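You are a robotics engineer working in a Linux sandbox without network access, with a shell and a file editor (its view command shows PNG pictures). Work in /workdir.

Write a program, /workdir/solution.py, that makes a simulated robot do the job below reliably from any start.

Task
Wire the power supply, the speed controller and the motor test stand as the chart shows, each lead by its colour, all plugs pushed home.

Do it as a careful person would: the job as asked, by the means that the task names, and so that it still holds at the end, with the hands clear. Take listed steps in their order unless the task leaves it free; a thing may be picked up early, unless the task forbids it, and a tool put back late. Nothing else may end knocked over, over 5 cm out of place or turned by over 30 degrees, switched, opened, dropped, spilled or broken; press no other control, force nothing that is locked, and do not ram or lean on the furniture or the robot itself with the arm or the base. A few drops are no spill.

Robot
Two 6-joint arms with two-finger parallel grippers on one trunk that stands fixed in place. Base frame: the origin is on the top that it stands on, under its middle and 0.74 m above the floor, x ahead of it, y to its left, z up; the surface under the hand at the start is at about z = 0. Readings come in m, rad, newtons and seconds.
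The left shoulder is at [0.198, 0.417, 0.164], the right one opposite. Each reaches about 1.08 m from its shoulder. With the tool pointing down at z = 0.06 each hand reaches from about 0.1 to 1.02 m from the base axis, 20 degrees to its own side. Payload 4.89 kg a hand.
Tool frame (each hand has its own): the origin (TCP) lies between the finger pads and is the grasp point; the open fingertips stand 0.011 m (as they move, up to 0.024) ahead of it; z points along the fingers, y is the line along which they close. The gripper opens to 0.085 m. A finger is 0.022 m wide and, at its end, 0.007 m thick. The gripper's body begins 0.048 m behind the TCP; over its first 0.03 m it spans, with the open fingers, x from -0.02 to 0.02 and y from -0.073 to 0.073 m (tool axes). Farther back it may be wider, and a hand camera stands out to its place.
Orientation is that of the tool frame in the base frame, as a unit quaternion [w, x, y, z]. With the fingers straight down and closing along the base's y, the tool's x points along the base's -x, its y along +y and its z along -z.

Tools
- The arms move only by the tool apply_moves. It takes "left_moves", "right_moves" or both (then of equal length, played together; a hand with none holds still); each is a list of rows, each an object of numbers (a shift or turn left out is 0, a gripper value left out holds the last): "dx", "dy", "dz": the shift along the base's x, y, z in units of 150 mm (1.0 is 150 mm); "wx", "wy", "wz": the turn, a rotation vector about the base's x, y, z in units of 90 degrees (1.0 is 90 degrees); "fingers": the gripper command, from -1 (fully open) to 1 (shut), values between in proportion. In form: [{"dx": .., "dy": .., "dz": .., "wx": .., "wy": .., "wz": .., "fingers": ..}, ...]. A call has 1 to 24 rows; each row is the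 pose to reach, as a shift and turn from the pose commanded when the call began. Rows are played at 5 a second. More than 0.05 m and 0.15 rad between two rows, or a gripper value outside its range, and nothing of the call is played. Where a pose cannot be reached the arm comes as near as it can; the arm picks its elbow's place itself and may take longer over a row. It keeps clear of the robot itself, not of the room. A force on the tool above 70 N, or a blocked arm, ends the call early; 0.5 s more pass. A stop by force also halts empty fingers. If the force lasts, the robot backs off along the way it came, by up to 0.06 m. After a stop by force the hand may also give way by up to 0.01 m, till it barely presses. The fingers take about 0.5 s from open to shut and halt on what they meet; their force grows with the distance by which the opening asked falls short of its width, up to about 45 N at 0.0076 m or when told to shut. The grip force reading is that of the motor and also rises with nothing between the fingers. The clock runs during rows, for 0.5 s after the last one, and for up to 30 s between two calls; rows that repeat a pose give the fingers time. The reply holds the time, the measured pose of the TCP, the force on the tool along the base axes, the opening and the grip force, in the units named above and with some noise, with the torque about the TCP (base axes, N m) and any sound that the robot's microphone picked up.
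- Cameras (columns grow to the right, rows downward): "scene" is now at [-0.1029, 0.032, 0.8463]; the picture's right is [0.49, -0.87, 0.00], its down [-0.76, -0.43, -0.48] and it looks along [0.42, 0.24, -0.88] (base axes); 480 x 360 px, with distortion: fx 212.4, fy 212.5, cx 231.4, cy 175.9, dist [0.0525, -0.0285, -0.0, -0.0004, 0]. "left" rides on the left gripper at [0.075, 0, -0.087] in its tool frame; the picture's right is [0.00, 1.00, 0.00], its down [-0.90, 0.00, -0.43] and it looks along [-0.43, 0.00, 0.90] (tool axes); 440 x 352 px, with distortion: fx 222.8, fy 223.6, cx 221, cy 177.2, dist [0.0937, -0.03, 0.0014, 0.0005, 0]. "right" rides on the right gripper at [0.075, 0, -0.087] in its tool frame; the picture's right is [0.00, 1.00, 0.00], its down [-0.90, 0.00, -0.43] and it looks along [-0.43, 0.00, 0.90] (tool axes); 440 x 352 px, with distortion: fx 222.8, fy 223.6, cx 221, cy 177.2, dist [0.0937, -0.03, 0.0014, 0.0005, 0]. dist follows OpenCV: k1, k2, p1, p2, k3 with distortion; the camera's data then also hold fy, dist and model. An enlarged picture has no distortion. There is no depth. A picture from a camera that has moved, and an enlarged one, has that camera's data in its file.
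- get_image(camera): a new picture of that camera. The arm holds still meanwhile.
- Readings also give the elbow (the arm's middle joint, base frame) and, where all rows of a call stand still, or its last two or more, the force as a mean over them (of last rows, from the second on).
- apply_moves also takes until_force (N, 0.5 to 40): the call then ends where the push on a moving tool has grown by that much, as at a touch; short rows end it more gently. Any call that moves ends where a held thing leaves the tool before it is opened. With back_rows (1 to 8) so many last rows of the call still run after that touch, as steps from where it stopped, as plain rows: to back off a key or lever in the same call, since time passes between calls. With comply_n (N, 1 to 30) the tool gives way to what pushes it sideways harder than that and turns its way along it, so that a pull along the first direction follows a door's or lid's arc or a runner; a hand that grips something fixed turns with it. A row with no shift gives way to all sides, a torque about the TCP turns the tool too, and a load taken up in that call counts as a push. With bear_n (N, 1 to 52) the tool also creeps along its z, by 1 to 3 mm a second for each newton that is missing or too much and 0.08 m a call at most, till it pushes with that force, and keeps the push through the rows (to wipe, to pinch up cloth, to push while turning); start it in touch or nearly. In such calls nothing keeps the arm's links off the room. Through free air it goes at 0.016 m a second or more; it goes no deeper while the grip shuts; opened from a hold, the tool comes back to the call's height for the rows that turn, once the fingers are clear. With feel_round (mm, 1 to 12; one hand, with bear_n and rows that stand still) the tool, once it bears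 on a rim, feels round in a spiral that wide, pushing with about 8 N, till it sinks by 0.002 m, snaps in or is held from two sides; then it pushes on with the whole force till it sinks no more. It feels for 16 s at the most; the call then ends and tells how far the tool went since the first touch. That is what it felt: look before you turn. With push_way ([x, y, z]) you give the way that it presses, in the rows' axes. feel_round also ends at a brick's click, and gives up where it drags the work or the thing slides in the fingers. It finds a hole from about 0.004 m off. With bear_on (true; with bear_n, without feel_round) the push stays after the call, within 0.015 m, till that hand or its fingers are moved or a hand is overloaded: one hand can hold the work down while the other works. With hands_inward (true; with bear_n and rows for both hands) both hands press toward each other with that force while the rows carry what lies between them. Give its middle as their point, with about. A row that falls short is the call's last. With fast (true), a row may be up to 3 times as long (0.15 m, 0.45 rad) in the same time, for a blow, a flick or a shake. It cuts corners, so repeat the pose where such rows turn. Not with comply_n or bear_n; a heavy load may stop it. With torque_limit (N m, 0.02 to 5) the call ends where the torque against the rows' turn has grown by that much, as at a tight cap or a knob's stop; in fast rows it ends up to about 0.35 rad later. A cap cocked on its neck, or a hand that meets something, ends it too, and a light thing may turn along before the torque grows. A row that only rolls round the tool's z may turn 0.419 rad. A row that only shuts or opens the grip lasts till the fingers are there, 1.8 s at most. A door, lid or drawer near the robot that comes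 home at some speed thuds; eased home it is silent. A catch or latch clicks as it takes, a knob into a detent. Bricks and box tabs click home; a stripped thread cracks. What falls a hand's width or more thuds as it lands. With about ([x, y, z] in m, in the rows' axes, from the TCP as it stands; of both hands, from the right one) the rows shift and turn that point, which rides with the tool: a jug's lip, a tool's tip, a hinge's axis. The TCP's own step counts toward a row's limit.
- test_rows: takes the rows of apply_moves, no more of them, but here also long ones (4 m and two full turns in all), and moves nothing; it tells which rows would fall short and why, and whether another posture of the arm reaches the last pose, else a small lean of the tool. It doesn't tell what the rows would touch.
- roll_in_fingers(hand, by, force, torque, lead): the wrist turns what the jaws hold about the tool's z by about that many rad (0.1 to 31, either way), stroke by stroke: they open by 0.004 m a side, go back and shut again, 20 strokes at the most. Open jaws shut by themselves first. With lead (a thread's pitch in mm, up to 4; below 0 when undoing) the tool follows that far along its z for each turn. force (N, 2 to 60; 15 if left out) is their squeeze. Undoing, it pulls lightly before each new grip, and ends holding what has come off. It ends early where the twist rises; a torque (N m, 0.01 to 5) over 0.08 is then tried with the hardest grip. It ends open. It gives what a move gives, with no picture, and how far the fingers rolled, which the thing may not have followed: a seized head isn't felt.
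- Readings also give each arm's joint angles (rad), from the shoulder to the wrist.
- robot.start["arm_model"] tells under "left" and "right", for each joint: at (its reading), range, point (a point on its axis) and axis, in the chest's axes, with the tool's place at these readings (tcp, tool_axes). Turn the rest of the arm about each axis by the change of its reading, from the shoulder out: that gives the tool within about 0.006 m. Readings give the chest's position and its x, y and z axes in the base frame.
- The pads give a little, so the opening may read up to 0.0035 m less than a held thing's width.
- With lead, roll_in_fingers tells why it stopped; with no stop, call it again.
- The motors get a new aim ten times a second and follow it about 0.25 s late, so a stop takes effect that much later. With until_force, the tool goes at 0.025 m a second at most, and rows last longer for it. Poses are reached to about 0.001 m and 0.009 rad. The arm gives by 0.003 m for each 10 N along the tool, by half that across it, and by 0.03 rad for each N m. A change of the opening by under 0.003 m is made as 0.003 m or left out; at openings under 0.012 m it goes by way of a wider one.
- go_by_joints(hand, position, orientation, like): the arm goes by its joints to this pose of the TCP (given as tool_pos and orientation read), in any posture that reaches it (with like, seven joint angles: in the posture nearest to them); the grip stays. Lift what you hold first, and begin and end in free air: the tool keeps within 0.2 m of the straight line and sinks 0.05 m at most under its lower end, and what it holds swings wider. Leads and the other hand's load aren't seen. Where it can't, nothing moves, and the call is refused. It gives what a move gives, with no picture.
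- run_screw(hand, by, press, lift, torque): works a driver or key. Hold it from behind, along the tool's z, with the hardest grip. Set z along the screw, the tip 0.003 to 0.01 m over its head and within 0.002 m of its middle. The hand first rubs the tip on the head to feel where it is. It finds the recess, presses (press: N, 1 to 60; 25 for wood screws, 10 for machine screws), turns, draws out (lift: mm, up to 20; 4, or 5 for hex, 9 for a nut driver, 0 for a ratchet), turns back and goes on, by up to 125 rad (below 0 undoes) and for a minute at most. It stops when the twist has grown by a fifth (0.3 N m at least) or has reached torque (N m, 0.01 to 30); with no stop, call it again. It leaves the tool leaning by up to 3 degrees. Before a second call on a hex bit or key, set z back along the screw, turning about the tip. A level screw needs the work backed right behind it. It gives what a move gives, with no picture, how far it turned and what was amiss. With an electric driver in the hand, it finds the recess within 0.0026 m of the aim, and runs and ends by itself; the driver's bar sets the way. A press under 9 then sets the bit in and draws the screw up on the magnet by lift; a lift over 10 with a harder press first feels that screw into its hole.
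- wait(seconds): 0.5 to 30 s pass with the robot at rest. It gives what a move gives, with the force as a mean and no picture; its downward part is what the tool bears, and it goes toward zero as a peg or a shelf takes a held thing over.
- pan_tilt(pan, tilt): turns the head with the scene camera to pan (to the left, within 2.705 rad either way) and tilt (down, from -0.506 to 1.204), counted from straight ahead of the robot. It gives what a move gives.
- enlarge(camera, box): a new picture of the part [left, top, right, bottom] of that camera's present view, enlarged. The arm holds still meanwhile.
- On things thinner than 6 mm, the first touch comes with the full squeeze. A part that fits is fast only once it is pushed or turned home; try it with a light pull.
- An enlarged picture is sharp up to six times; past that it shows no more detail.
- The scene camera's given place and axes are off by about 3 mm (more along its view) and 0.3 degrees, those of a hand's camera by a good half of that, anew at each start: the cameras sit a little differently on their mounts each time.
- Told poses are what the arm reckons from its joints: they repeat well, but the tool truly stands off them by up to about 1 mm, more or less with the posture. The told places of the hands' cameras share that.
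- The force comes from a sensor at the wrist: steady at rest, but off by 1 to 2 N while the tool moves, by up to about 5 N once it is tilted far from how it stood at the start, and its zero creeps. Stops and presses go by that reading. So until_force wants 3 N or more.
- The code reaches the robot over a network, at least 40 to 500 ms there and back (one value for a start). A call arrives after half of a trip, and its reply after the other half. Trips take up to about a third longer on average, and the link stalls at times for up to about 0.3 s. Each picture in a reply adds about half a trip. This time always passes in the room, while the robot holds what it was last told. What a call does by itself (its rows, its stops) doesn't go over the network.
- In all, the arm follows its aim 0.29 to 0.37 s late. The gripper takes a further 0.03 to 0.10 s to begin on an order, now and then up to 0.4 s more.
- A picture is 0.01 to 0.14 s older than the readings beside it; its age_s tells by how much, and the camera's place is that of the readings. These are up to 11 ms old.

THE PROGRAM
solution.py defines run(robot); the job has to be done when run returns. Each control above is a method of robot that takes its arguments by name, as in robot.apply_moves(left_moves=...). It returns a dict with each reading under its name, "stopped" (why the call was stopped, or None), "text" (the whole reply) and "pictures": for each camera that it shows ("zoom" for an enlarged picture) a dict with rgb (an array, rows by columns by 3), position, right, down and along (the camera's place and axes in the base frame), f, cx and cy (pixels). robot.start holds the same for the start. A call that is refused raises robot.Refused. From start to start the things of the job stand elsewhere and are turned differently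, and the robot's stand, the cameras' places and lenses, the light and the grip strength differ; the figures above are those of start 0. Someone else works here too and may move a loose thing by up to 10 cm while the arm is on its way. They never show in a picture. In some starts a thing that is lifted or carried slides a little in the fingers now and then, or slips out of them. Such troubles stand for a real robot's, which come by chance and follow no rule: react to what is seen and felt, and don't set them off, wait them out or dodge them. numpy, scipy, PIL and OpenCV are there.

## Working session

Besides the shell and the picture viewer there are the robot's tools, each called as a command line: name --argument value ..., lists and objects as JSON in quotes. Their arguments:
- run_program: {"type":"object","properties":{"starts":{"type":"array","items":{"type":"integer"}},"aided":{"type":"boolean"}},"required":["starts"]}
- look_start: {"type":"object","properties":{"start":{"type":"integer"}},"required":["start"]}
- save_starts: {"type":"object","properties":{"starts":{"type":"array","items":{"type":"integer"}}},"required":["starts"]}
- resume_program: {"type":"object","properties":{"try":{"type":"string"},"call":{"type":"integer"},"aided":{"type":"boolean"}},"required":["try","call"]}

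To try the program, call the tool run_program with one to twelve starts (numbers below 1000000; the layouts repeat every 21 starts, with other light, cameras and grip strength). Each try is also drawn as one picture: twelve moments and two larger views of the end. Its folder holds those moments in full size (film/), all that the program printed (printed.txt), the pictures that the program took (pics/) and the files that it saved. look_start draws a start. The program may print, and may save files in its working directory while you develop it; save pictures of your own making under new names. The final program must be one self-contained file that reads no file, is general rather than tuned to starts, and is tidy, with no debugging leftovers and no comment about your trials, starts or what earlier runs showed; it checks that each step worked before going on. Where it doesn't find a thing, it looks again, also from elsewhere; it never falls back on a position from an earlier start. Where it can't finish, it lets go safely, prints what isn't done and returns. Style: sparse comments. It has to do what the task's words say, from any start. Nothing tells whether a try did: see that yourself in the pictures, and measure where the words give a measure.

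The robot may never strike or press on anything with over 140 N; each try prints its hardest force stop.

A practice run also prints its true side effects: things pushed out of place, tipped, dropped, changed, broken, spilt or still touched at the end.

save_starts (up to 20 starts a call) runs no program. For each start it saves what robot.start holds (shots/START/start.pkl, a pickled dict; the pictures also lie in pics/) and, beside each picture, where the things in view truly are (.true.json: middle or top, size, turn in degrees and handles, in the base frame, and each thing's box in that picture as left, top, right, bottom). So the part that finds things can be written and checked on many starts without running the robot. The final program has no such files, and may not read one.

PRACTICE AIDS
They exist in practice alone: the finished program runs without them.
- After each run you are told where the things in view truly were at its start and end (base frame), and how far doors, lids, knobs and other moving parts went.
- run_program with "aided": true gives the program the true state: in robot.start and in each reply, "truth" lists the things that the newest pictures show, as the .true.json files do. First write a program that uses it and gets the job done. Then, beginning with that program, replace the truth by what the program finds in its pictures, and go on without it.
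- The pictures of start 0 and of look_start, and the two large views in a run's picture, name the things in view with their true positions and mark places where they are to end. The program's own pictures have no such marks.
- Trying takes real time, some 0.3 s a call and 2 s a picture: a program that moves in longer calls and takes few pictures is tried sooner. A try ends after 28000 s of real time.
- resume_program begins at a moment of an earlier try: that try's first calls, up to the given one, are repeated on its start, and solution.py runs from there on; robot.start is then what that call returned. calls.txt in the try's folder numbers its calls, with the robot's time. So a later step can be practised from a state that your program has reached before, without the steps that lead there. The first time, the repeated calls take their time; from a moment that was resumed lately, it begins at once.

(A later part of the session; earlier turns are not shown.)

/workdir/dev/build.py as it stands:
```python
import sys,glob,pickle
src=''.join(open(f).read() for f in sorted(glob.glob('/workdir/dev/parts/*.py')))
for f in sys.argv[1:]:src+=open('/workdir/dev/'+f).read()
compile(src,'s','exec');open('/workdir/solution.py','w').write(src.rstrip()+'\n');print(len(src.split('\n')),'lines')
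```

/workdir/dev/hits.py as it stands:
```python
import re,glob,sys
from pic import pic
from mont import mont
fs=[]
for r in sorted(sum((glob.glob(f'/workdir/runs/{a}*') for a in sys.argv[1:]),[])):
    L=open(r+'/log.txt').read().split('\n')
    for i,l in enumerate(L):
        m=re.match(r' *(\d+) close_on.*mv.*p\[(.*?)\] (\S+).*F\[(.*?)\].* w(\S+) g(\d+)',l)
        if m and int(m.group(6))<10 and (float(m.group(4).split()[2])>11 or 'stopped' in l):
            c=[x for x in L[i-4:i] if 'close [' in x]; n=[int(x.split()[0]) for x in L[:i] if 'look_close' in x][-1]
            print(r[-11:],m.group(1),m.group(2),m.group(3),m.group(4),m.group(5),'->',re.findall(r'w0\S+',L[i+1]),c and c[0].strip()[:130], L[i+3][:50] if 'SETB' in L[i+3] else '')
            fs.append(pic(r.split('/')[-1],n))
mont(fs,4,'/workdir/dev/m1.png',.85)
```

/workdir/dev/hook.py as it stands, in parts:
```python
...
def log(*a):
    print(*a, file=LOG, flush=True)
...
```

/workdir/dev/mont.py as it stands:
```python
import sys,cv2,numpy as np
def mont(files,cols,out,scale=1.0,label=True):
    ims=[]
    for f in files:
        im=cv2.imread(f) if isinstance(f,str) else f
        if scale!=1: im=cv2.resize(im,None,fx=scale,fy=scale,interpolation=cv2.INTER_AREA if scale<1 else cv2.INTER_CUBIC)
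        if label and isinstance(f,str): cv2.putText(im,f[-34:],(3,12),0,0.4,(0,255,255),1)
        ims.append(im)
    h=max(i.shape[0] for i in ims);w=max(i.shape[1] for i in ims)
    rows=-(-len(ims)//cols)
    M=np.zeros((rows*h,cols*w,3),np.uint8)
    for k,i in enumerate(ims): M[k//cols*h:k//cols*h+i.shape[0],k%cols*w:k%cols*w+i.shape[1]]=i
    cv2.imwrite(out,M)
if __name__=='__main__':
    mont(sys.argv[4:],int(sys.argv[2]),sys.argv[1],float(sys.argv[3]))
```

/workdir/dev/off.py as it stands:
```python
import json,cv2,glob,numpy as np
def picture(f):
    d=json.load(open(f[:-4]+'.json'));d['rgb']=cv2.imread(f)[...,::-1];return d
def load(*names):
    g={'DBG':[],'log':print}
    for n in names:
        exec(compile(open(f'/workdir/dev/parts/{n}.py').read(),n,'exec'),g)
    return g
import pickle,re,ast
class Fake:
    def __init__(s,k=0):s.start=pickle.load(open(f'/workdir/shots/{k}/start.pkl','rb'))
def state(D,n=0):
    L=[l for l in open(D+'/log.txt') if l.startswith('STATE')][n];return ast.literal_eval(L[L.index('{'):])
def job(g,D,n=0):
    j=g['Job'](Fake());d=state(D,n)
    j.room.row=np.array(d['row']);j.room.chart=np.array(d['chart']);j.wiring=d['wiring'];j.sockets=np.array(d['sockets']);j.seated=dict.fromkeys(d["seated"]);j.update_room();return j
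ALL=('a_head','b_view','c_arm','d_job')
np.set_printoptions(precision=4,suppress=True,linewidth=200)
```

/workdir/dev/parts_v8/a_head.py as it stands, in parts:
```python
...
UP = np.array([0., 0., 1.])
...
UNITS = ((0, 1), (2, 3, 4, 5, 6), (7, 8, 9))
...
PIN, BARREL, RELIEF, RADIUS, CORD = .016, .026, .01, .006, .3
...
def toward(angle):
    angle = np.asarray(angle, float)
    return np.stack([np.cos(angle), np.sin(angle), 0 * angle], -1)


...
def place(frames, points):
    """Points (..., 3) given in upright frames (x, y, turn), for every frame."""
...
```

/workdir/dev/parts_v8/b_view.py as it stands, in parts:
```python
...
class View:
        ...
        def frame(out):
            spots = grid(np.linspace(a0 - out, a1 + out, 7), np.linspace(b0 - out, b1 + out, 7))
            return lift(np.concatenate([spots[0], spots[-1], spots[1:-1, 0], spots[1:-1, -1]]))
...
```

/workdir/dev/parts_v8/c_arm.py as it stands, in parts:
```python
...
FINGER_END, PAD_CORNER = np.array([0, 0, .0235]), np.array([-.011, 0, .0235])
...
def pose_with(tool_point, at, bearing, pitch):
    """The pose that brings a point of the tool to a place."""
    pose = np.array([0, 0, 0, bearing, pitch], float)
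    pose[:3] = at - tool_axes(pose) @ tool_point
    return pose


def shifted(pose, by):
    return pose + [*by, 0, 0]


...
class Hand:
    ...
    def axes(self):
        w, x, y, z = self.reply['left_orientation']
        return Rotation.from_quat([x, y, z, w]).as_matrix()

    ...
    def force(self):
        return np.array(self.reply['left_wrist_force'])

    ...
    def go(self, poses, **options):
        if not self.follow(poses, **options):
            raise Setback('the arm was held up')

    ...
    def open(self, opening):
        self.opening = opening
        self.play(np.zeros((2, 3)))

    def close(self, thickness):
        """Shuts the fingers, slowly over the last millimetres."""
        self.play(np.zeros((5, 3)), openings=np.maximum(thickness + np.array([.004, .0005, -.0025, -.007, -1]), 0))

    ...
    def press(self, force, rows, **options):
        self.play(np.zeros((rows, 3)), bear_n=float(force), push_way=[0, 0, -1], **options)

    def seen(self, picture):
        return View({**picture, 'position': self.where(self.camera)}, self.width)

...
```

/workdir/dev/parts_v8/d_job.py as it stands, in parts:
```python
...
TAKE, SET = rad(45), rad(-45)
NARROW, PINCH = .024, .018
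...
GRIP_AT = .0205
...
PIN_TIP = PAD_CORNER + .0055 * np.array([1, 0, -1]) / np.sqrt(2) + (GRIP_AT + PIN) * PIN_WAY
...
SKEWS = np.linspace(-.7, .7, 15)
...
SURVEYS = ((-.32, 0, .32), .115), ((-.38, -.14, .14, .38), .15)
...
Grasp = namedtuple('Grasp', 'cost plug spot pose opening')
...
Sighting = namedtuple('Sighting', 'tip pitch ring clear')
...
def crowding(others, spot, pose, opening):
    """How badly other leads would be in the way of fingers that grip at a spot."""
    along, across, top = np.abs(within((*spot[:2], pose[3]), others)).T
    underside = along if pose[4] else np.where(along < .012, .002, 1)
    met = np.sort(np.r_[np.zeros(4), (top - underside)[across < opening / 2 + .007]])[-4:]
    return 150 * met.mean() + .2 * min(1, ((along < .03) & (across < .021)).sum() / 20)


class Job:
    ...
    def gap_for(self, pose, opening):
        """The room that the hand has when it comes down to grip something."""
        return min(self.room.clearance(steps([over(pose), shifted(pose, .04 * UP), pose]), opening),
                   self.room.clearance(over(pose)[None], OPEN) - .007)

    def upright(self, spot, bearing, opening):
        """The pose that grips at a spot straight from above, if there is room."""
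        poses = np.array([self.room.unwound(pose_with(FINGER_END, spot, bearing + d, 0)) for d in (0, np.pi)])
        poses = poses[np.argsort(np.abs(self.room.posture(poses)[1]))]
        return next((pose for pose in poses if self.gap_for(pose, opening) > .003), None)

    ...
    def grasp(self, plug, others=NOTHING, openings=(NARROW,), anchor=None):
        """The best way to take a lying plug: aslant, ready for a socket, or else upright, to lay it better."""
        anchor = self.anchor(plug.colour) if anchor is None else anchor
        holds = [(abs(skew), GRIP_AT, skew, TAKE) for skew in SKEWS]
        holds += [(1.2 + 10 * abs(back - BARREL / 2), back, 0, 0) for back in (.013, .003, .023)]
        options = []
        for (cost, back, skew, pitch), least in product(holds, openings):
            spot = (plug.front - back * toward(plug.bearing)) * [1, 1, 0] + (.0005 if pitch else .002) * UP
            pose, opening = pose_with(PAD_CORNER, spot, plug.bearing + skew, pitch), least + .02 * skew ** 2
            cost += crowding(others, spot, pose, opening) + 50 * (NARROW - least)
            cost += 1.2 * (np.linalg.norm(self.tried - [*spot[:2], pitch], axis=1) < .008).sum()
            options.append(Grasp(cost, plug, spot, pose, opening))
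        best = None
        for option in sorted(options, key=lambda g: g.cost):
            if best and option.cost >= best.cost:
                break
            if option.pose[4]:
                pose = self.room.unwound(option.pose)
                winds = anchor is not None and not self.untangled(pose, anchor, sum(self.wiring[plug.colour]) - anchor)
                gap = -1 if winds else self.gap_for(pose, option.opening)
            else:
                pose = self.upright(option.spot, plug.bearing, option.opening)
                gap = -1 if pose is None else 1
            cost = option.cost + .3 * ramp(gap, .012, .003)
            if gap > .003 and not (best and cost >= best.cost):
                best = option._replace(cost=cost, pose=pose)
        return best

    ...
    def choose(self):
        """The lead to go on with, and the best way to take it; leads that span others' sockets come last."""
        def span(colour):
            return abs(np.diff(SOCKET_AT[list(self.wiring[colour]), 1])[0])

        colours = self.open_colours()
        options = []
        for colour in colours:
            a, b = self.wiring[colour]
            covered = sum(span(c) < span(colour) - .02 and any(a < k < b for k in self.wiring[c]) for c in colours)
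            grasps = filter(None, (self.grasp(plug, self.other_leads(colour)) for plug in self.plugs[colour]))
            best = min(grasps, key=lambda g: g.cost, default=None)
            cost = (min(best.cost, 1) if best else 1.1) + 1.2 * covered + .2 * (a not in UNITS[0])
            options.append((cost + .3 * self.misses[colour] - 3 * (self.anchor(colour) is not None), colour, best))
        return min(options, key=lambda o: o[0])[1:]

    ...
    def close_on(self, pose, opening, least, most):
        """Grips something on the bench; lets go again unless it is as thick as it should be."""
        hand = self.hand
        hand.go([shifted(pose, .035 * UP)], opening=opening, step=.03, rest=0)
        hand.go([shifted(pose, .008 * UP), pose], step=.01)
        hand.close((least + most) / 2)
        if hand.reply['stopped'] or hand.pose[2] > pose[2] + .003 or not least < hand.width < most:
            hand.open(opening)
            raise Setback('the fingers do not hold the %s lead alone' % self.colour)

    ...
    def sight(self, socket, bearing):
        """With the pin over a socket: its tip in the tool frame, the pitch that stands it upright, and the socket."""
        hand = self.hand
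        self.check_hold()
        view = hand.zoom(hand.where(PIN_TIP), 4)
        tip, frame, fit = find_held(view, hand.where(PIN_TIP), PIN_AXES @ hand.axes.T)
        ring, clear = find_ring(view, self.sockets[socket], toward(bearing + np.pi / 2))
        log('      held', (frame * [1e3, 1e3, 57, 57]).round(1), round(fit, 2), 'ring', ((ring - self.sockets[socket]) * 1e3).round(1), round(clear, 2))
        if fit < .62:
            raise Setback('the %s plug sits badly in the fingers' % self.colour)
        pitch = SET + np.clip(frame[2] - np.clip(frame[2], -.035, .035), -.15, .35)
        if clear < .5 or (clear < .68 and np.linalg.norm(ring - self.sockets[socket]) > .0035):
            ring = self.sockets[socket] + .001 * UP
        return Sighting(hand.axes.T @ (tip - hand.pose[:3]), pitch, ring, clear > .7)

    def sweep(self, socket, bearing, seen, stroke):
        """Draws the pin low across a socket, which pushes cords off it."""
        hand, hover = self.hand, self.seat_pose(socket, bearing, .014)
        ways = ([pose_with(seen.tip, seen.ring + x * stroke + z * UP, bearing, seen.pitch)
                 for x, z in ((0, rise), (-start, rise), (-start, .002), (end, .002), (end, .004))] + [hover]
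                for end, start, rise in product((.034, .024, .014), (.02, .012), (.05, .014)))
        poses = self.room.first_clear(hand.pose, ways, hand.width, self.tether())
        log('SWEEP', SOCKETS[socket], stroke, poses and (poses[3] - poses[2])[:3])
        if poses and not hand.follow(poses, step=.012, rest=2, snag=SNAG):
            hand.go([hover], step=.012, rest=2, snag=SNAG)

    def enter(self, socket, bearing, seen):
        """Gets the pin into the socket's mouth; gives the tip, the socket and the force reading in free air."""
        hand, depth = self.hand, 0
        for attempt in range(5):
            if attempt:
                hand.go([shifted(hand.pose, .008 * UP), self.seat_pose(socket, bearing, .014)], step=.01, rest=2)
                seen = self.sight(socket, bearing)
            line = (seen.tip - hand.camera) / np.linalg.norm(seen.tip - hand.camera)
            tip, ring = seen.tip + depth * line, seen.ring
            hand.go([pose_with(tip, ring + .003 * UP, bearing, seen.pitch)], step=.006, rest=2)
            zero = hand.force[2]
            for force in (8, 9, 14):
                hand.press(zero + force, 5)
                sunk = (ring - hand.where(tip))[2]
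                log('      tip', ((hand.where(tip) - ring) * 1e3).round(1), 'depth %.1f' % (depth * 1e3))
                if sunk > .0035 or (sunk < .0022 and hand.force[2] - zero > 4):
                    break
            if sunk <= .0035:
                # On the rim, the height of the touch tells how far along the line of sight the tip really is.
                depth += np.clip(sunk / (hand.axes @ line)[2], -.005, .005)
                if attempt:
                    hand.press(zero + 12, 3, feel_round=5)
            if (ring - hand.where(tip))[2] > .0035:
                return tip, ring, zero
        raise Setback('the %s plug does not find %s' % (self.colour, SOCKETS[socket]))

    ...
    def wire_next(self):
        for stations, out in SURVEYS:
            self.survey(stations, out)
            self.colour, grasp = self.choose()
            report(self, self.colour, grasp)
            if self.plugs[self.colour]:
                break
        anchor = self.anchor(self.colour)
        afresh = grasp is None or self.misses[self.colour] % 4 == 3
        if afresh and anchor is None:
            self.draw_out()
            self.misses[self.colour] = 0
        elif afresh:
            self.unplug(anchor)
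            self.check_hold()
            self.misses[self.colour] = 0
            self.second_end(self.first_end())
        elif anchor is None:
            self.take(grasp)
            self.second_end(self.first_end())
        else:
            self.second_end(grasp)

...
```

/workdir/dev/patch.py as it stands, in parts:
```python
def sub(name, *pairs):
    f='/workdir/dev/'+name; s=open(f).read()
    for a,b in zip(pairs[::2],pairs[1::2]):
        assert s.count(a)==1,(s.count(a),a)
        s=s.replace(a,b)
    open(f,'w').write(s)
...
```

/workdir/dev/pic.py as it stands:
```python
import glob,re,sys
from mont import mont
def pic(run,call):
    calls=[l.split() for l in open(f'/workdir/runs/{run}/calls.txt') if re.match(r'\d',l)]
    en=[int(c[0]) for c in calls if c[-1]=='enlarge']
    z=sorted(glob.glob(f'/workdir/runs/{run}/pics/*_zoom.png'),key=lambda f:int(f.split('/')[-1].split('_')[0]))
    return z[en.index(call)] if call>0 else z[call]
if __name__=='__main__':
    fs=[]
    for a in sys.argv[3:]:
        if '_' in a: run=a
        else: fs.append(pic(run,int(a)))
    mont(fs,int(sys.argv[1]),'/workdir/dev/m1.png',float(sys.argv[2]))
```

```bash
cd /workdir; grep -n "leant" runs/03[1-9]*/log.txt | cut -c1-260; grep -n -B14 -A3 "^DRAW" runs/039_start86/log.txt | grep -v STATE | cut -c1-150 | head -70; python3 dev/hits.py 039 | tail -30
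```

```text
runs/032_start69/log.txt:428:298 shove<seat mv10 18s t823.7 p[0.2323 0.6808 0.113 ] 360/-20 j6 2.00 F[-1.2  0.4  0.3] T[-0.06 -0.15  0.03] w0.0175 g0  the left upper arm leant on something, up to 5 N
runs/032_start69/log.txt:435:303 take<second_end mv13 35s t836.9 p[0.325  0.5354 0.1354] 312/45 j6 0.62 F[ 0.4 -1.8 -1. ] T[ 0.1  -0.02  0.04] w0.0851 g0  the left upper arm leant on something, up to 7 N
runs/032_start69/log.txt:438:305 close_on<take mv4 13s t838.6 p[0.3411 0.534  0.0593] 287/45 j6 0.46 F[-0.1 -1.6  0. ] T[0.15 0.   0.05] w0.0243 g0  the left upper arm leant on something, up to 6 N
runs/033_start68/log.txt:393:284 take<second_end mv13 26s t868.7 p[0.3249 0.5356 0.1357] 312/45 j6 0.63 F[ 0.6  0.2 -1.2] T[-0.11 -0.02  0.  ] w0.0851 g0  the left upper arm leant on something, up to 12 N
runs/033_start68/log.txt:396:286 close_on<take mv3 16s t870.9 p[0.3403 0.4975 0.0595] 307/45 j6 0.66 F[ 0.  -0.2 -0.5] T[-0.04 -0.02  0.07] w0.0243 g0  the left upper arm leant on something, up to 9 N
runs/034_start78/log.txt:2:  2 run mv0 29s t777.5 p[0.2451 0.5806 0.093 ] 360/-46 j6 2.56 F[-0.3 -1.3  3.2] T[ 0.17 -0.36 -0.09] w0.0236 g0 stopped in row 20 (right hand): the arm was blocked; the commanded pose is now the measured one the right forearm leant 
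runs/035_start78/log.txt:2:  2 run mv0 32s t777.5 p[0.2452 0.5806 0.0931] 360/-46 j6 2.56 F[-0.3 -1.6  3.1] T[ 0.2  -0.35 -0.12] w0.0236 g0 stopped in row 20 (right hand): the arm was blocked; the commanded pose is now the measured one the right forearm leant 
runs/035_start78/log.txt:4:  4 run mv4 13s t780.9 p[0.267  0.5803 0.1137] 360/-46 j6 2.59 F[-0.3 -1.   2.6] T[ 0.12 -0.31 -0.09] w0.0236 g0  the right forearm leant on something, up to 19 N hardest press of base, trunk or arm so far: 56 N stops so far: 1
runs/035_start78/log.txt:7:  7 run mv4 10s t784.8 p[0.2839 0.5811 0.1307] 360/-46 j6 2.62 F[-1.6 -1.4  2.5] T[ 0.12 -0.29 -0.1 ] w0.0236 g0  the right forearm leant on something, up to 18 N hardest press of base, trunk or arm so far: 56 N stops so far: 1
runs/039_start87/log.txt:466:335 close_on<take mv5 7s t927.0 p[0.3783 0.5126 0.0254] 76/45 j6 -2.19 F[-0.3 -0.4 -2. ] T[ 0.24 -0.19 -0.01] w0.0276 g0  the left forearm leant on something, up to 6 N
runs/039_start87/log.txt:467:336 close_on<take mv5 39s t934.6 p[0.3784 0.5125 0.0256] 76/45 j6 -2.19 F[-1.6 -0.3  1.5] T[ 0.28 -0.28 -0.11] w0.0120 g30  the left forearm leant on something, up to 5 N
runs/039_start89/log.txt:367:261 take<second_end mv16 19s t774.2 p[0.3244 0.5356 0.1357] 312/45 j6 0.63 F[ 0.6 -1.1  1.3] T[0.22 0.1  0.06] w0.0848 g0  the left upper arm leant on something, up to 7 N
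runs/039_start89/log.txt:370:263 close_on<take mv3 11s t775.9 p[0.3425 0.5018 0.0598] 307/45 j6 0.67 F[ 0.8 -1.   1.2] T[0.23 0.1  0.04] w0.0240 g0  the left upper arm leant on something, up to 6 N
376-      yellow [0.2938 0.3501] 88 1.73 []
377-CHOSE yellow None
378-SETBACK the yellow lead is not within reach
380-265 look_from<survey mv3 4s t781.3 p[0.4046 0.0184 0.3067] 180/5 j6 0.58 F[-0.1  0.8 -0.7] T[-0.08 -0.06  0.01] w0.0852 g0  
381-266 survey<wire_next enlarge 1s 
382-267 look_from<survey mv10 5s t785.0 p[0.406  0.338  0.3078] 180/5 j6 -0.15 F[-0.5  0.3 -0.7] T[-0.03 -0.1  -0.01] w0.0852 g0  
383-268 survey<wire_next enlarge 1s 
384-269 look_from<survey mv11 6s t788.8 p[0.4064 0.6584 0.3067] 180/5 j6 -0.88 F[-0.5 -0.1  0. ] T[ 0.03 -0.1   0.01] w0.0852 g0  
385-270 survey<wire_next enlarge 1s 
386-      yellow [0.2938 0.3492] 87 1.74 []
387-CHOSE yellow None
388-271 draw_out<wire_next mv16 8s t794.3 p[0.2615 0.1599 0.1357] 94/20 j6 -0.79 F[ 0.5  0.7 -0.1] T[-0.08  0.11  0.06] w0.0852 g0  
389-272 look_close<draw_out enlarge 1s 
390:DRAW [0.2587 0.1776 0.024  1.1887 0.    ] to [0.3333 0.2482 0.006 ] 1
391-273 close_on<draw_out mv5 4s t797.1 p[0.2595 0.1778 0.0598] 68/-0 j6 -1.52 F[-0.4  0.5 -0.4] T[-0.09 -0.08  0.  ] w0.0180 g0  
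392-274 close_on<draw_out mv5 9s t799.1 p[0.2586 0.1784 0.0242] 68/0 j6 -1.51 F[-1.1  0.2  1.4] T[-0.02 -0.18  0.  ] w0.0180 g0  
393-275 close_on<draw_out mv5 17s t802.2 p[0.2584 0.1784 0.0242] 68/0 j6 -1.51 F[-0.5  0.  -0.5] T[ 0.03 -0.09  0.  ] w0.0020 g40  
--
435-      yellow [0.2938 0.3491] 88 1.75 []
436-CHOSE yellow None
437-SETBACK the yellow lead is not within reach
439-303 look_from<survey mv3 6s t857.1 p[0.4051 0.0187 0.3062] 180/5 j6 0.58 F[-0.1  1.  -0.2] T[-0.13 -0.02  0.01] w0.0852 g0  
440-304 survey<wire_next enlarge 1s 
441-305 look_from<survey mv10 7s t860.7 p[0.4059 0.3373 0.3074] 180/5 j6 -0.14 F[-0.1 -0.2 -1. ] T[ 0.04 -0.04 -0.03] w0.0852 g0  
442-306 survey<wire_next enlarge 1s 
443-307 look_from<survey mv11 7s t864.5 p[0.4065 0.6588 0.3069] 180/5 j6 -0.89 F[-0.3 -0.1 -1.2] T[ 0.02 -0.05  0.  ] w0.0852 g0  
444-308 survey<wire_next enlarge 1s 
445-      yellow [0.2938 0.3491] 88 1.73 []
446-CHOSE yellow None
447-309 draw_out<wire_next mv16 11s t870.1 p[0.2605 0.161  0.1363] 93/20 j6 -0.81 F[-0.3  0.5 -0.7] T[-0.01 -0.04 -0.02] w0.0852 g0  
448-310 look_close<draw_out enlarge 2s 
449:DRAW [0.2591 0.18   0.024  1.1849 0.    ] to [0.3333 0.2482 0.006 ] 1
450-311 close_on<draw_out mv5 5s t872.9 p[0.2593 0.1791 0.059 ] 68/-0 j6 -1.52 F[-0.8 -0.4 -0.5] T[ 0.09 -0.15 -0.02] w0.0180 g0  
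451-312 close_on<draw_out mv5 8s t874.9 p[0.2594 0.181  0.0245] 68/0 j6 -1.52 F[-0.8  0.1  3.7] T[ 0.06 -0.01  0.02] w0.0184 g0  
452-313 close_on<draw_out mv5 19s t877.5 p[0.2593 0.1809 0.024 ] 68/-0 j6 -1.53 F[-0.7  0.2 -0.4] T[-0.01 -0.11  0.02] w0.0024 g25  
039_start85 68 0.3483 0.3068 0.0349 117/0 -1.5 -7.  27.3 0.0253 -> ['w0.0000'] close [0.3523 0.2964 0.006 ] 297.0 1.79 off [-0.0007  0.0003] (1.7, array([117.,   0.])) SETBACK the fingers do not hold the red lead alone
039_start85 144 0.3365 0.2697 0.0338 39/46  7.5  2.9 33.1 0.0260 -> ['w0.0120'] close [0.3598 0.2831 0.006 ] 22.0 1.8 off [-0.0253  0.0015] (1.25, array([39., 45.])) 
039_start87 108 0.3578 0.3158 0.0264 280/45 -0.1  0.2 11.1 0.0288 -> ['w0.0116'] close [0.3715 0.2911 0.006 ] 308.0 1.36 off [ 0.017  -0.0027] (1.14, array([280.,  45.])) 
039_start91 82 0.3181 0.2066 0.0338 122/0  0.8 10.6 24.6 0.0260 -> ['w0.0000'] close [0.3222 0.1933 0.006 ] 302.0 1.79 off [-0.0008 -0.0001] (2.9, array([122.,   0.])) SETBACK the fingers do not hold the red lead alone
039_start91 110 0.3115 0.2105 0.029  120/-0 -0.4  0.1  1.7 0.0175 -> [] close [0.3226 0.1888 0.006 ] 300.0 1.8 off [-0.0013  0.0001] (3.75, array([120.,   0.])) 
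039_start99 97 0.3376 0.277  0.0351 39/46  2.9  3.3 34.3 0.0251 -> ['w0.0000'] close [0.3606 0.2932 0.006 ] 33.0 1.78 off [-0.0241  0.0118] (1.0, array([39., 45.])) SETBACK the fingers do not hold the blue lead alon
```

View /workdir/runs/039_start86/film.png

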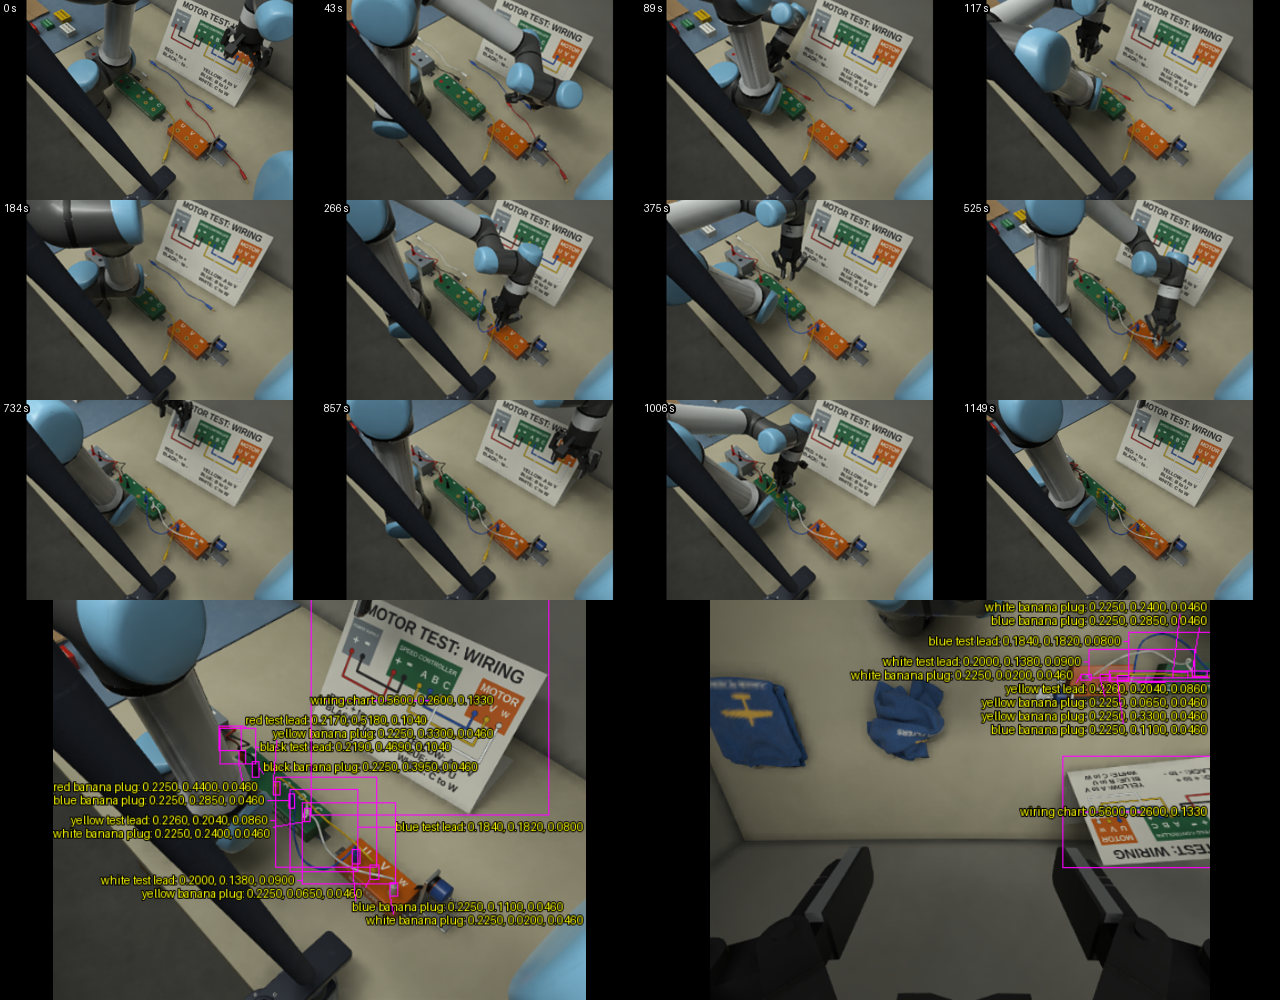

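```bash
cd /workdir/dev; python3 pic.py 3 1.2 039_start86 266 268 272 310 260 262; cat t_plan.py | head -60; cat t_pinch.py | head -40
```

```text
from off import *
import time,sys
from t_dbg import why
g=load(*ALL);globals().update(g)
W={'black': (1, 3), 'red': (0, 2), 'blue': (5, 7), 'white': (6, 9), 'yellow': (4, 8)}
def at(j,pose):
    q=Rotation.from_matrix(tool_axes(pose)).as_quat();j.hand.reply={**j.hand.reply,'left_tool_pos':list(pose[:3]),'left_orientation':[q[3],*q[:3]]}
for k,d in pickle.load(open('cache.pkl','rb')).items():
    if len(sys.argv)>1 and str(k) not in sys.argv[1:]:continue
    j=Job(Fake());j.room.row=d['row'];j.room.chart=d['chart'];j.sockets=place(d['row'],SOCKET_AT);j.wiring=W;j.update_room()
    j.plugs={c:[Plug(*p) for p in P] for c,P in d['plugs'].items()};j.cords=dict(d['cords'])
    print('== start',k,'row',d['row'][1].round(2),'chart',d['chart'].round(2))
    while j.open_colours():
        t=time.time();c,gr=j.choose();s='%-6s grasp %s'%(c,'NONE' if gr is None else '%.2f'%gr.cost)
        if gr and not gr.pose[4]:
            j.colour=c;b=next(j.berths(gr.plug.front),None);s+=' LAY %s'%(b and ((b.front-gr.plug.front)[:2].round(2),round(np.degrees(wrap(b.bearing-gr.plug.bearing)))),);gr=j.grasp(b)
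        if gr is None:
            P=next(j.pinches(j.cords[c],j.other_leads(c),np.median(j.cords[c],0)),None);s+=' pinch %s'%(None if P is None else P.round(2))
        try:way,L=j.plan_landing(c,shifted(gr.pose,.035*UP) if gr else np.array([.38,j.room.row[1],.2,np.pi,0]))
        except Setback:print(s,'NO LANDING');j.seated.update(dict.fromkeys(W[c]));continue
        pl=L.plug
        s+=' way %d | %-12s b%4.0f land %.2f %s %4.0f turn %4.0f/%3.0f'%(len(way),SOCKETS[L.socket],np.degrees(L.poses[-1][3]),L.cost,(pl.front-[*d['row'][:2],0])[:2].round(2),np.degrees(pl.bearing),np.degrees(L.poses[0][3]),np.degrees(L.poses[0][4]))
        j.seated[L.socket]=None;j.update_room();j.colour=c;G=[j.grasp(pl,j.other_leads(c))];G=G if G[0].pose[4] else [j.grasp(next(j.berths(pl.front)))._replace(cost=9)];s2=sum(W[c])-L.socket
        at(j,shifted(G[0].pose,.03*UP));r=j.room.first_clear(j.hand.pose,j.arches(L.socket,s2),.012,j.tether())
        s+=' | 2nd %.2f '%G[0].cost+('NO WAY' if r is None else 'b%4.0f back %.2f z %.2f %.2f'%(np.degrees(r[-1][3]),r[-1][0]-r[2][0],r[0][2],r[2][2]))
        if r is None:
            T=j.tether()
            for n,way in enumerate(j.arches(L.socket,s2)):
                if n in (0,12):
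                    P=[j.room.unwound(p) for p in (j.hand.pose,*way)]
                    s+='\n     start %.3f '%j.room.clearance(P[0][None],.012)+str([(round(np.degrees(b[3])),why(j.room,steps([a,b]))) +(() if T(steps([a,b])) else ('TETHER',)) for a,b in zip(P,P[1:]) if j.room.clearance(steps([a,b]),.012)<.015 or not T(steps([a,b]))])
        j.seated[s2]=None;j.update_room();j.cords[c]=np.zeros((0,3));print(s,'%.1fs'%(time.time()-t))
from off import *
import sys
g=load(*ALL);globals().update(g)
W={'black': (1, 3), 'red': (0, 2), 'blue': (5, 7), 'white': (6, 9), 'yellow': (4, 8)}
for k,d in pickle.load(open('cache.pkl','rb')).items():
    j=Job(Fake());j.room.row=d['row'];j.room.chart=d['chart'];j.sockets=place(d['row'],SOCKET_AT);j.wiring=W;j.update_room()
    j.plugs={c:[Plug(*p) for p in P] for c,P in d['plugs'].items()};j.cords=dict(d['cords'])
    s='%2d'%k
    for c in W:
        P=list(islice(j.pinches(j.cords[c],j.other_leads(c),np.median(j.cords[c],0)),30))
        G=[j.grasp(p) for p in j.plugs[c]]
        s+=' | %s %s n%d+%d x%.3f'%(c,[None if x is None else round(float(x.cost),1) for x in G],sum(p[4]==0 for p in P),sum(p[4]>0 for p in P),np.median(j.cords[c],0)[0])
    print(s)
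```

View /workdir/dev/m1.png

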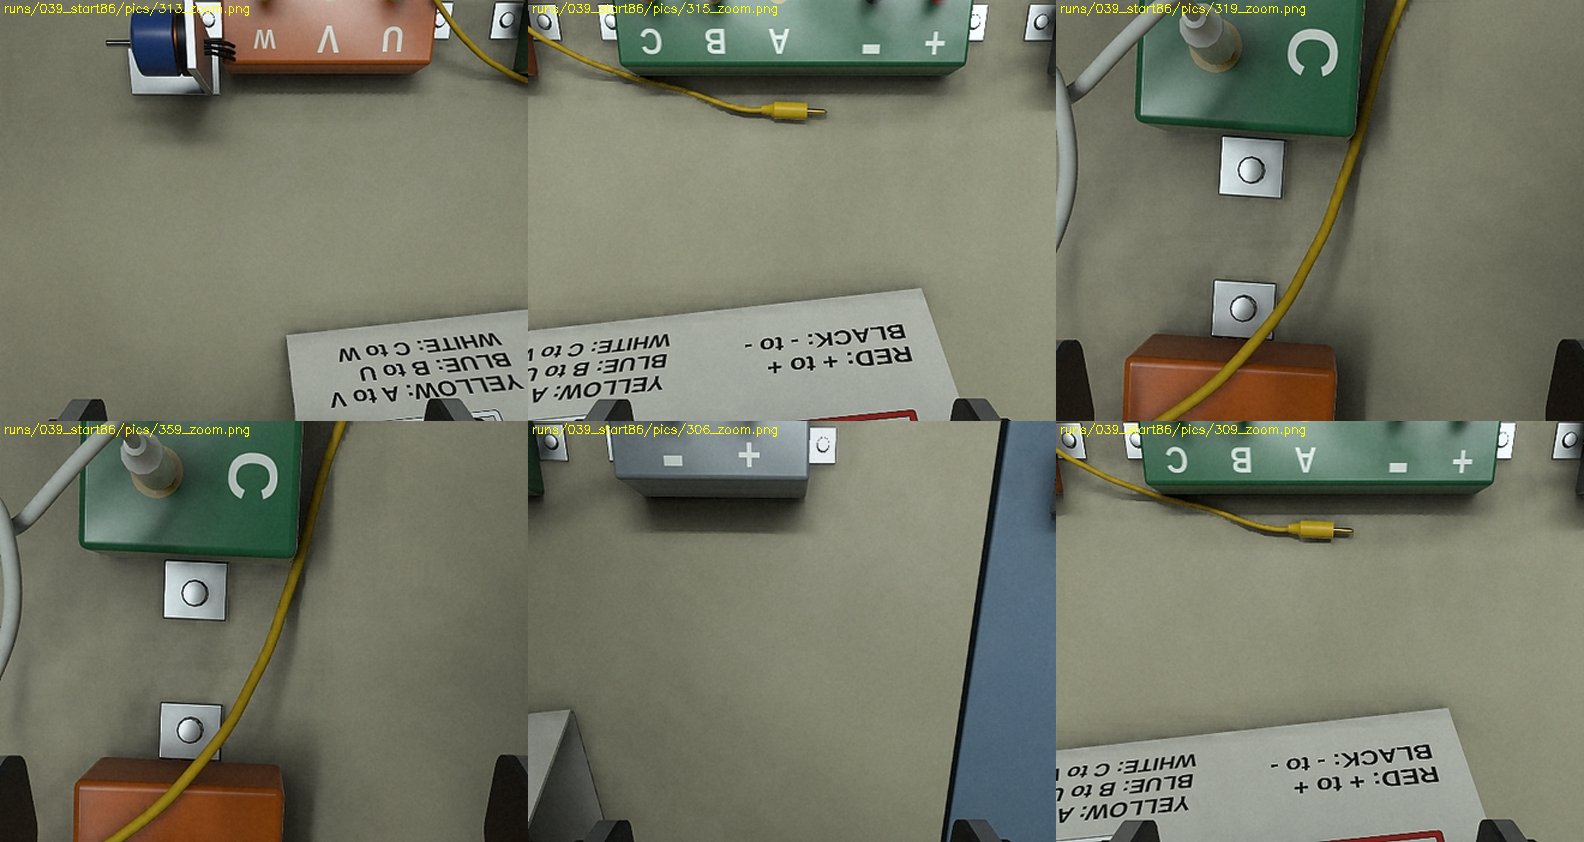

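```bash
cd /workdir/dev; for a in "85 68" "85 144" "99 97" "91 82"; do set -- $a; grep -B6 -A3 "^ *$2 " ../runs/039_start$1/log.txt | grep -v STATE | cut -c1-170; echo; done; python3 pic.py 2 1.3 039_start85 66 142 039_start99 95 039_start91 80
```

```text
 64 look_close<take enlarge 1s 
      close [0.353  0.2961 0.006 ] 297.0 1.78 off [0.     0.0001] (1.7, array([117.,   0.]))
 65 take<second_end mv21 9s t178.8 p[0.3608 0.281  0.1357] 117/0 j6 -1.08 F[ 0.2  0.3 -0.6] T[-0.06  0.01  0.  ] w0.0853 g0  
 66 look_close<take enlarge 1s 
      close [0.3523 0.2964 0.006 ] 297.0 1.79 off [-0.0007  0.0003] (1.7, array([117.,   0.]))
 67 close_on<take mv3 3s t180.6 p[0.3463 0.308  0.0601] 117/0 j6 -1.18 F[ 0.5 -0.6  0. ] T[0.09 0.05 0.02] w0.0240 g0  
 68 close_on<take mv5 5s t182.3 p[0.3483 0.3068 0.0349] 117/0 j6 -1.18 F[-1.5 -7.  27.3] T[-0.16  0.42  0.16] w0.0253 g4  
 69 close_on<take mv5 16s t185.3 p[0.3492 0.3081 0.035 ] 117/-0 j6 -1.18 F[ 1.8 -1.3 26.1] T[ 0.09 -0.06  0.02] w0.0000 g30  
 70 close_on<take mv2 10s t188.1 p[0.3492 0.3084 0.0358] 117/-0 j6 -1.18 F[0.1 0.7 1.3] T[0.03 0.07 0.01] w0.0240 g0  
SETBACK the fingers do not hold the red lead alone

140 leave<seat mv6 7s t378.6 p[0.2649 0.1108 0.1597] 0/-20 j6 -2.67 F[-0.4  1.  -0.9] T[-0.11 -0.03  0.04] w0.0245 g0  
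141 take<second_end mv13 6s t382.0 p[0.341  0.2415 0.1359] 42/45 j6 -1.80 F[-0.9  1.6  1.7] T[-0.27  0.   -0.21] w0.0853 g0  
142 look_close<take enlarge 2s 
      close [0.3598 0.2831 0.006 ] 22.0 1.8 off [-0.0253  0.0015] (1.25, array([39., 45.]))
143 close_on<take mv3 3s t383.8 p[0.3339 0.2705 0.0595] 40/45 j6 -1.96 F[-0.4  0.9  2. ] T[-0.23  0.09 -0.11] w0.0260 g0  
144 close_on<take mv5 6s t385.6 p[0.3365 0.2697 0.0338] 39/46 j6 -1.96 F[ 7.5  2.9 33.1] T[ 0.46  0.02 -0.22] w0.0260 g0  
145 close_on<take mv5 33s t393.4 p[0.3341 0.2689 0.025 ] 39/45 j6 -1.96 F[-0.9  1.5  6. ] T[-0.2  -0.01 -0.13] w0.0120 g36  
146 second_end<wire_next mv2 10s t395.3 p[0.3338 0.2693 0.0545] 39/45 j6 -1.96 F[-1.   0.9  1. ] T[-0.17 -0.05 -0.17] w0.0120 g36  

 93 leave<seat mv6 9s t249.3 p[0.264  0.111  0.1651] -0/-20 j6 -2.67 F[-1.  -0.1  0.5] T[ 0.03 -0.13 -0.01] w0.0241 g0  
 94 take<second_end mv13 8s t252.6 p[0.3404 0.2408 0.1353] 42/45 j6 -1.79 F[ 1.1  1.1 -1. ] T[-0.1  -0.01  0.  ] w0.0851 g0  
 95 look_close<take enlarge 1s 
      close [0.3606 0.2932 0.006 ] 33.0 1.78 off [-0.0241  0.0118] (1.0, array([39., 45.]))
 96 close_on<take mv3 3s t254.1 p[0.3365 0.277  0.0595] 39/45 j6 -2.02 F[ 1.1  0.9 -0.3] T[-0.12  0.05  0.  ] w0.0244 g0  
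 97 close_on<take mv5 7s t255.8 p[0.3376 0.277  0.0351] 39/46 j6 -2.00 F[ 2.9  3.3 34.3] T[ 0.52  0.08 -0.02] w0.0251 g2  
 98 close_on<take mv5 31s t263.1 p[0.3381 0.2768 0.0354] 39/46 j6 -2.00 F[ 5.8  3.9 31.8] T[ 0.12 -0.36 -0.02] w0.0000 g18  
 99 close_on<take mv2 9s t265.3 p[0.3381 0.2765 0.036 ] 39/47 j6 -2.00 F[ 1.1  1.2 -1.1] T[-0.11 -0.03 -0.02] w0.0241 g0  
SETBACK the fingers do not hold the blue lead alone

 78 look_close<take enlarge 1s 
      close [0.323  0.1934 0.006 ] 302.0 1.65 off [-0.0322  0.0493] (2.9, array([122.,   0.]))
 79 take<second_end mv22 11s t196.1 p[0.3316 0.1789 0.1355] 122/-0 j6 -0.67 F[ 0.2 -0.5  0.1] T[0.06 0.04 0.  ] w0.0848 g0  
 80 look_close<take enlarge 1s 
      close [0.3222 0.1933 0.006 ] 302.0 1.79 off [-0.0008 -0.0001] (2.9, array([122.,   0.]))
 81 close_on<take mv3 4s t197.7 p[0.3155 0.2048 0.0605] 121/0 j6 -0.73 F[ 0.2 -1.   0. ] T[0.15 0.03 0.01] w0.0241 g0  
 82 close_on<take mv5 7s t199.4 p[0.3181 0.2066 0.0338] 122/0 j6 -0.72 F[ 0.8 10.6 24.6] T[ 0.44 -0.3   0.12] w0.0260 g5  
 83 close_on<take mv5 32s t202.1 p[0.3174 0.2041 0.035 ] 122/0 j6 -0.72 F[-1.   3.1 29.1] T[ 0.13  0.01 -0.01] w0.0000 g31  
 84 close_on<take mv2 13s t204.2 p[0.3174 0.2044 0.0358] 122/0 j6 -0.72 F[ 0.2 -0.7  1.1] T[ 0.04  0.01 -0.02] w0.0241 g0  
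SETBACK the fingers do not hold the red lead alone
```

View /workdir/dev/m1.png

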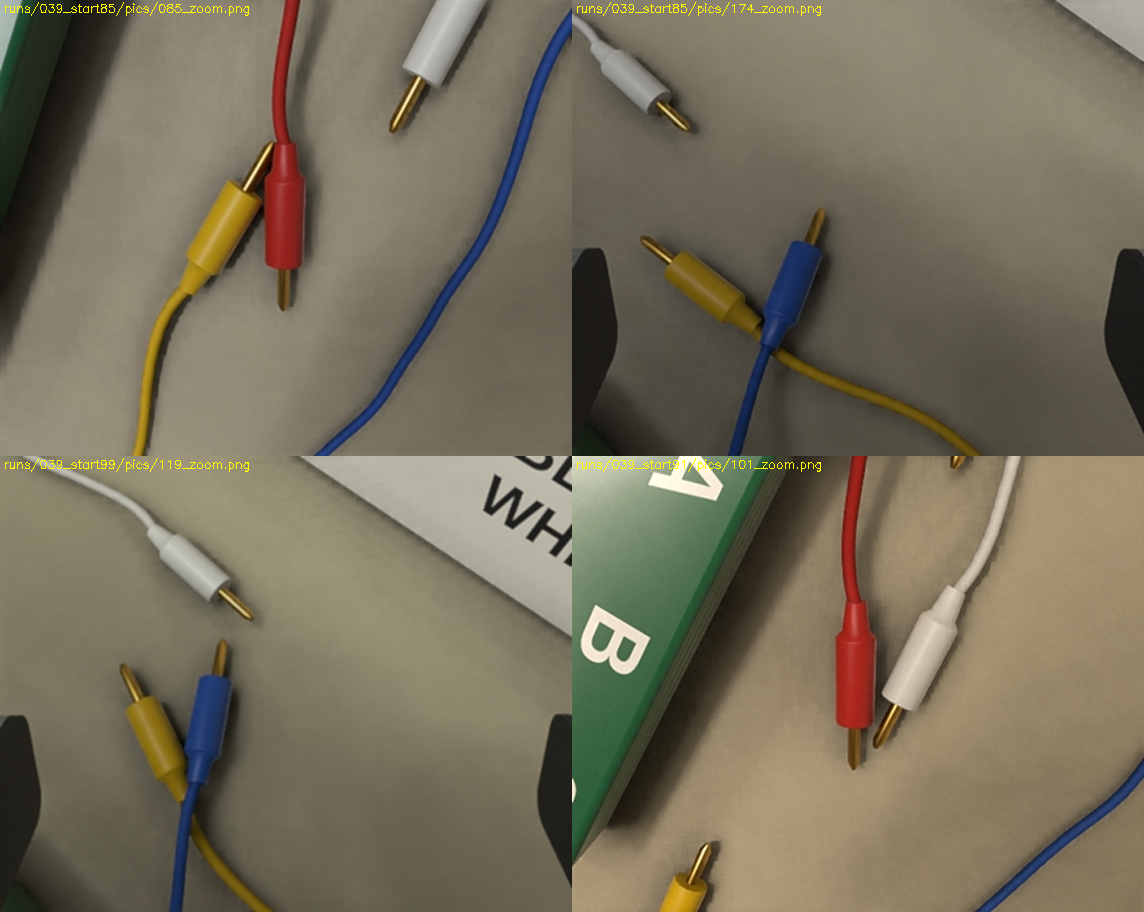

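```bash
cd /workdir/dev; cat patch.py; cat > e8.py <<'E'
from patch import *
sub('c_arm',"bear_n=float(force),","bear_n=float(np.clip(force, 1, 52)),")
sub('d_job',
"""        return next((pose for pose in poses if self.gap_for(pose, opening) > .003), None)""",
"""        return next((pose for pose in poses if self.gap_for(pose, opening) > .0015), None)""",
"""        holds = [(abs(skew), GRIP_AT, skew, TAKE) for skew in SKEWS]
        holds += [(1.2 + 10 * abs(back - BARREL / 2), back, 0, 0) for back in (.013, .003, .023)]
        options = []
        for (cost, back, skew, pitch), least in product(holds, openings):
            spot = (plug.front - back * toward(plug.bearing)) * [1, 1, 0] + (.0005 if pitch else .002) * UP
            pose, opening = pose_with(PAD_CORNER, spot, plug.bearing + skew, pitch), least + .02 * skew ** 2
            cost += crowding(others, spot, pose, opening) + 50 * (NARROW - least)
            cost += 1.2 * (np.linalg.norm(self.tried - [*spot[:2], pitch], axis=1) < .008).sum()
            options.append(Grasp(cost, plug, spot, pose, opening))
""",
"""        holds = [(abs(skew), (-GRIP_AT, 0, .0005), skew, TAKE, least) for skew, least in product(SKEWS, openings)]
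        holds += [(1.2 + 10 * abs(back - BARREL / 2) + 100 * abs(aside), (-back, aside, .002 + abs(aside) / 2), 0, 0, least)
                  for back in (.013, .003, .023) for least, aside in ((NARROW, 0), (PINCH, 0), (PINCH, -.003), (PINCH, .003))]
        options = []
        for cost, offset, skew, pitch, least in holds:
            spot = place((*plug.front[:2], plug.bearing), np.array(offset))
            pose, opening = pose_with(PAD_CORNER, spot, plug.bearing + skew, pitch), least + .02 * skew ** 2
            crowd = crowding(others, spot, pose, opening)
            tries = (np.linalg.norm(self.tried - [*spot[:2], pitch], axis=1) < .008).sum()
            if crowd < 1.2:
                options.append(Grasp(cost + crowd + 50 * (NARROW - least) + 1.2 * tries, plug, spot, pose, opening))
""",
"+ 1.2 * covered + .2 * (a not in UNITS[0])","+ 1.2 * covered + .2 * min(a, 2)",
"hand.go([shifted(pose, .008 * UP), pose], step=.01)\n        hand.close((least","hand.go([shifted(pose, .008 * UP), pose], step=.01, snag=20.)\n        hand.close((least",
'''"""With the pin over a socket: its tip in the tool frame, the pitch that stands it upright, and the socket."""''',
'''"""With the pin over a socket: its tip in the tool frame (None if hidden), its upright pitch, and the socket."""''',
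"""        return Sighting(hand.axes.T""",
"""        if frame[0] < -.008:
            return Sighting(None, SET, ring, False)
        return Sighting(hand.axes.T""",
"""        ways = ([pose_with(seen.tip, seen.ring""","""        tip = PIN_TIP if seen.tip is None else seen.tip
        ways = ([pose_with(tip, seen.ring""",
"""            line = (seen.tip - hand.camera)""","""            if seen.tip is None:
                break
            line = (seen.tip - hand.camera)""",
"""            tip, ring = seen.tip + depth * line, seen.ring
""","""            tip, ring, free = seen.tip + depth * line, seen.ring, hand.force[2]
""",
"            zero = hand.force[2]\n            for force","            zero = min(hand.force[2], free + 3)\n            for force",
"for stations, out in SURVEYS:","for stations, out in SURVEYS[::-1] if sum(self.misses.values()) % 2 else SURVEYS:",
)
E
python3 e8.py && python3 build.py hook.py && python3 t_plan.py > tp_new2.txt; grep -c . tp_new2.txt; grep -c "NONE" tp_new.txt tp_new2.txt; grep "NO \|NONE\|LAY" tp_new2.txt | cut -c1-200; python3 - <<'E'
import re,glob
import numpy as np
F=[]
for f in glob.glob('/workdir/runs/03[239]_*/log.txt'):
    L=[l for l in open(f) if 'close_on<' in l]
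    for a,b,c in zip(L,L[1:],L[2:]):
        z=lambda l:float(re.search(r'p\[(.*?)\]',l)[1].split()[2]); Fz=lambda l:float(re.search(r'F\[(.*?)\]',l)[1].split()[2])
        if z(a)>.05 and z(b)<.04 and 'w0.01' in c: F.append(Fz(b)-Fz(a))
print(len(F),np.percentile(F,[50,90,97]),np.sort(F)[-12:])
E
```

```text
def sub(name, *pairs):
    f='/workdir/dev/'+name; s=open(f).read()
    for a,b in zip(pairs[::2],pairs[1::2]):
        assert s.count(a)==1,(s.count(a),a)
        s=s.replace(a,b)
    open(f,'w').write(s)
def method(name, meth, text):
    import re
    f='/workdir/dev/'+name; s=open(f).read()
    m=re.search(r'^( *)def %s\(.*?(?=^\1def |^\1@|^\1# ----|^class |^def |^# -----|\Z)'%meth,s,re.S|re.M); assert m,meth
    old=m.group(0); tail=old[len(old.rstrip('\n')):]
    s=s.replace(old,(text.strip('\n')+tail) if text.strip() else '')
    open(f,'w').write(s)
tp_new.txt:2
379 [ 0.1    2.78  10.332] [10.4 10.6 11.4 11.4 12.4 14.8 27.3 27.4 31.1 39.7 44.7 44.9]Traceback (most recent call last):
  File "/workdir/dev/e8.py", line 2, in <module>
    sub('c_arm',"bear_n=float(force),","bear_n=float(np.clip(force, 1, 52)),")
    ~~~^^^^^^^^^^^^^^^^^^^^^^^^^^^^^^^^^^^^^^^^^^^^^^^^^^^^^^^^^^^^^^^^^^^^^^^
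  File "/workdir/dev/patch.py", line 2, in sub
    f='/workdir/dev/'+name; s=open(f).read()
                              ~~~~^^^
FileNotFoundError: [Errno 2] No such file or directory: '/workdir/dev/c_arm'
grep: tp_new2.txt: No such file or directory
grep: tp_new2.txt: No such file or directory
grep: tp_new2.txt: No such file or directory
```

```bash
cd /workdir/dev; sed -i "s/sub('c_arm'/sub('parts\/c_arm.py'/; s/sub('d_job'/sub('parts\/d_job.py'/" e8.py; python3 e8.py && python3 build.py hook.py && time python3 t_plan.py > tp_new2.txt; grep -c . tp_new2.txt; grep -c "NONE" tp_new.txt tp_new2.txt; grep "NO \|NONE\|LAY" tp_new2.txt | cut -c1-200; cat mkx.py; cat x11.py
```

```text
1476 lines
72
tp_new.txt:2
tp_new2.txt:1
black  grasp 1.20 LAY (array([ 0.04, -0.08]), 176) way 3 | controller - b 360 land 0.66 [ 0.13 -0.14]  -51 turn  310/-30 | 2nd 0.60 b 360 back -0.03 z 0.14 0.24 2.5s
yellow grasp NONE pinch None way 3 | A            b 350 land 0.88 [0.13 0.19]   51 turn  350/-45 | 2nd 0.70 b   0 back -0.03 z 0.14 0.14 2.7s
yellow grasp 1.80 LAY (array([ 0.04, -0.04]), 2) way 3 | A            b 360 land 0.83 [0.14 0.18]   48 turn  360/-30 | 2nd 0.70 b   0 back -0.03 z 0.14 0.14 2.6s
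import sys,re
# usage: mkx.py run n xfile  -> builds with STATE = n-th state of that run
L=[l for l in open('/workdir/runs/%s/log.txt'%sys.argv[1]) if l.startswith('STATE')][int(sys.argv[2])]
open('/workdir/dev/_state.py','w').write('STATE = '+L[L.index('{'):]+'\n');print(L[:12])
import subprocess;subprocess.run(['python3','build.py','hook.py','_state.py',*sys.argv[3:]])
def run(robot):
    j=Job(robot);restore(j,STATE);j.cords={c:NOTHING for c in INKS}
    h=j.hand;h.opening=0;h.whole=h.call('get_image',camera='left')['pictures']['left']
    j.colour='black'
    j.seat(1)
    h.zoom(j.sockets[1],2)
real	2m3.698s
user	2m1.922s
sys	0m0.186s
```

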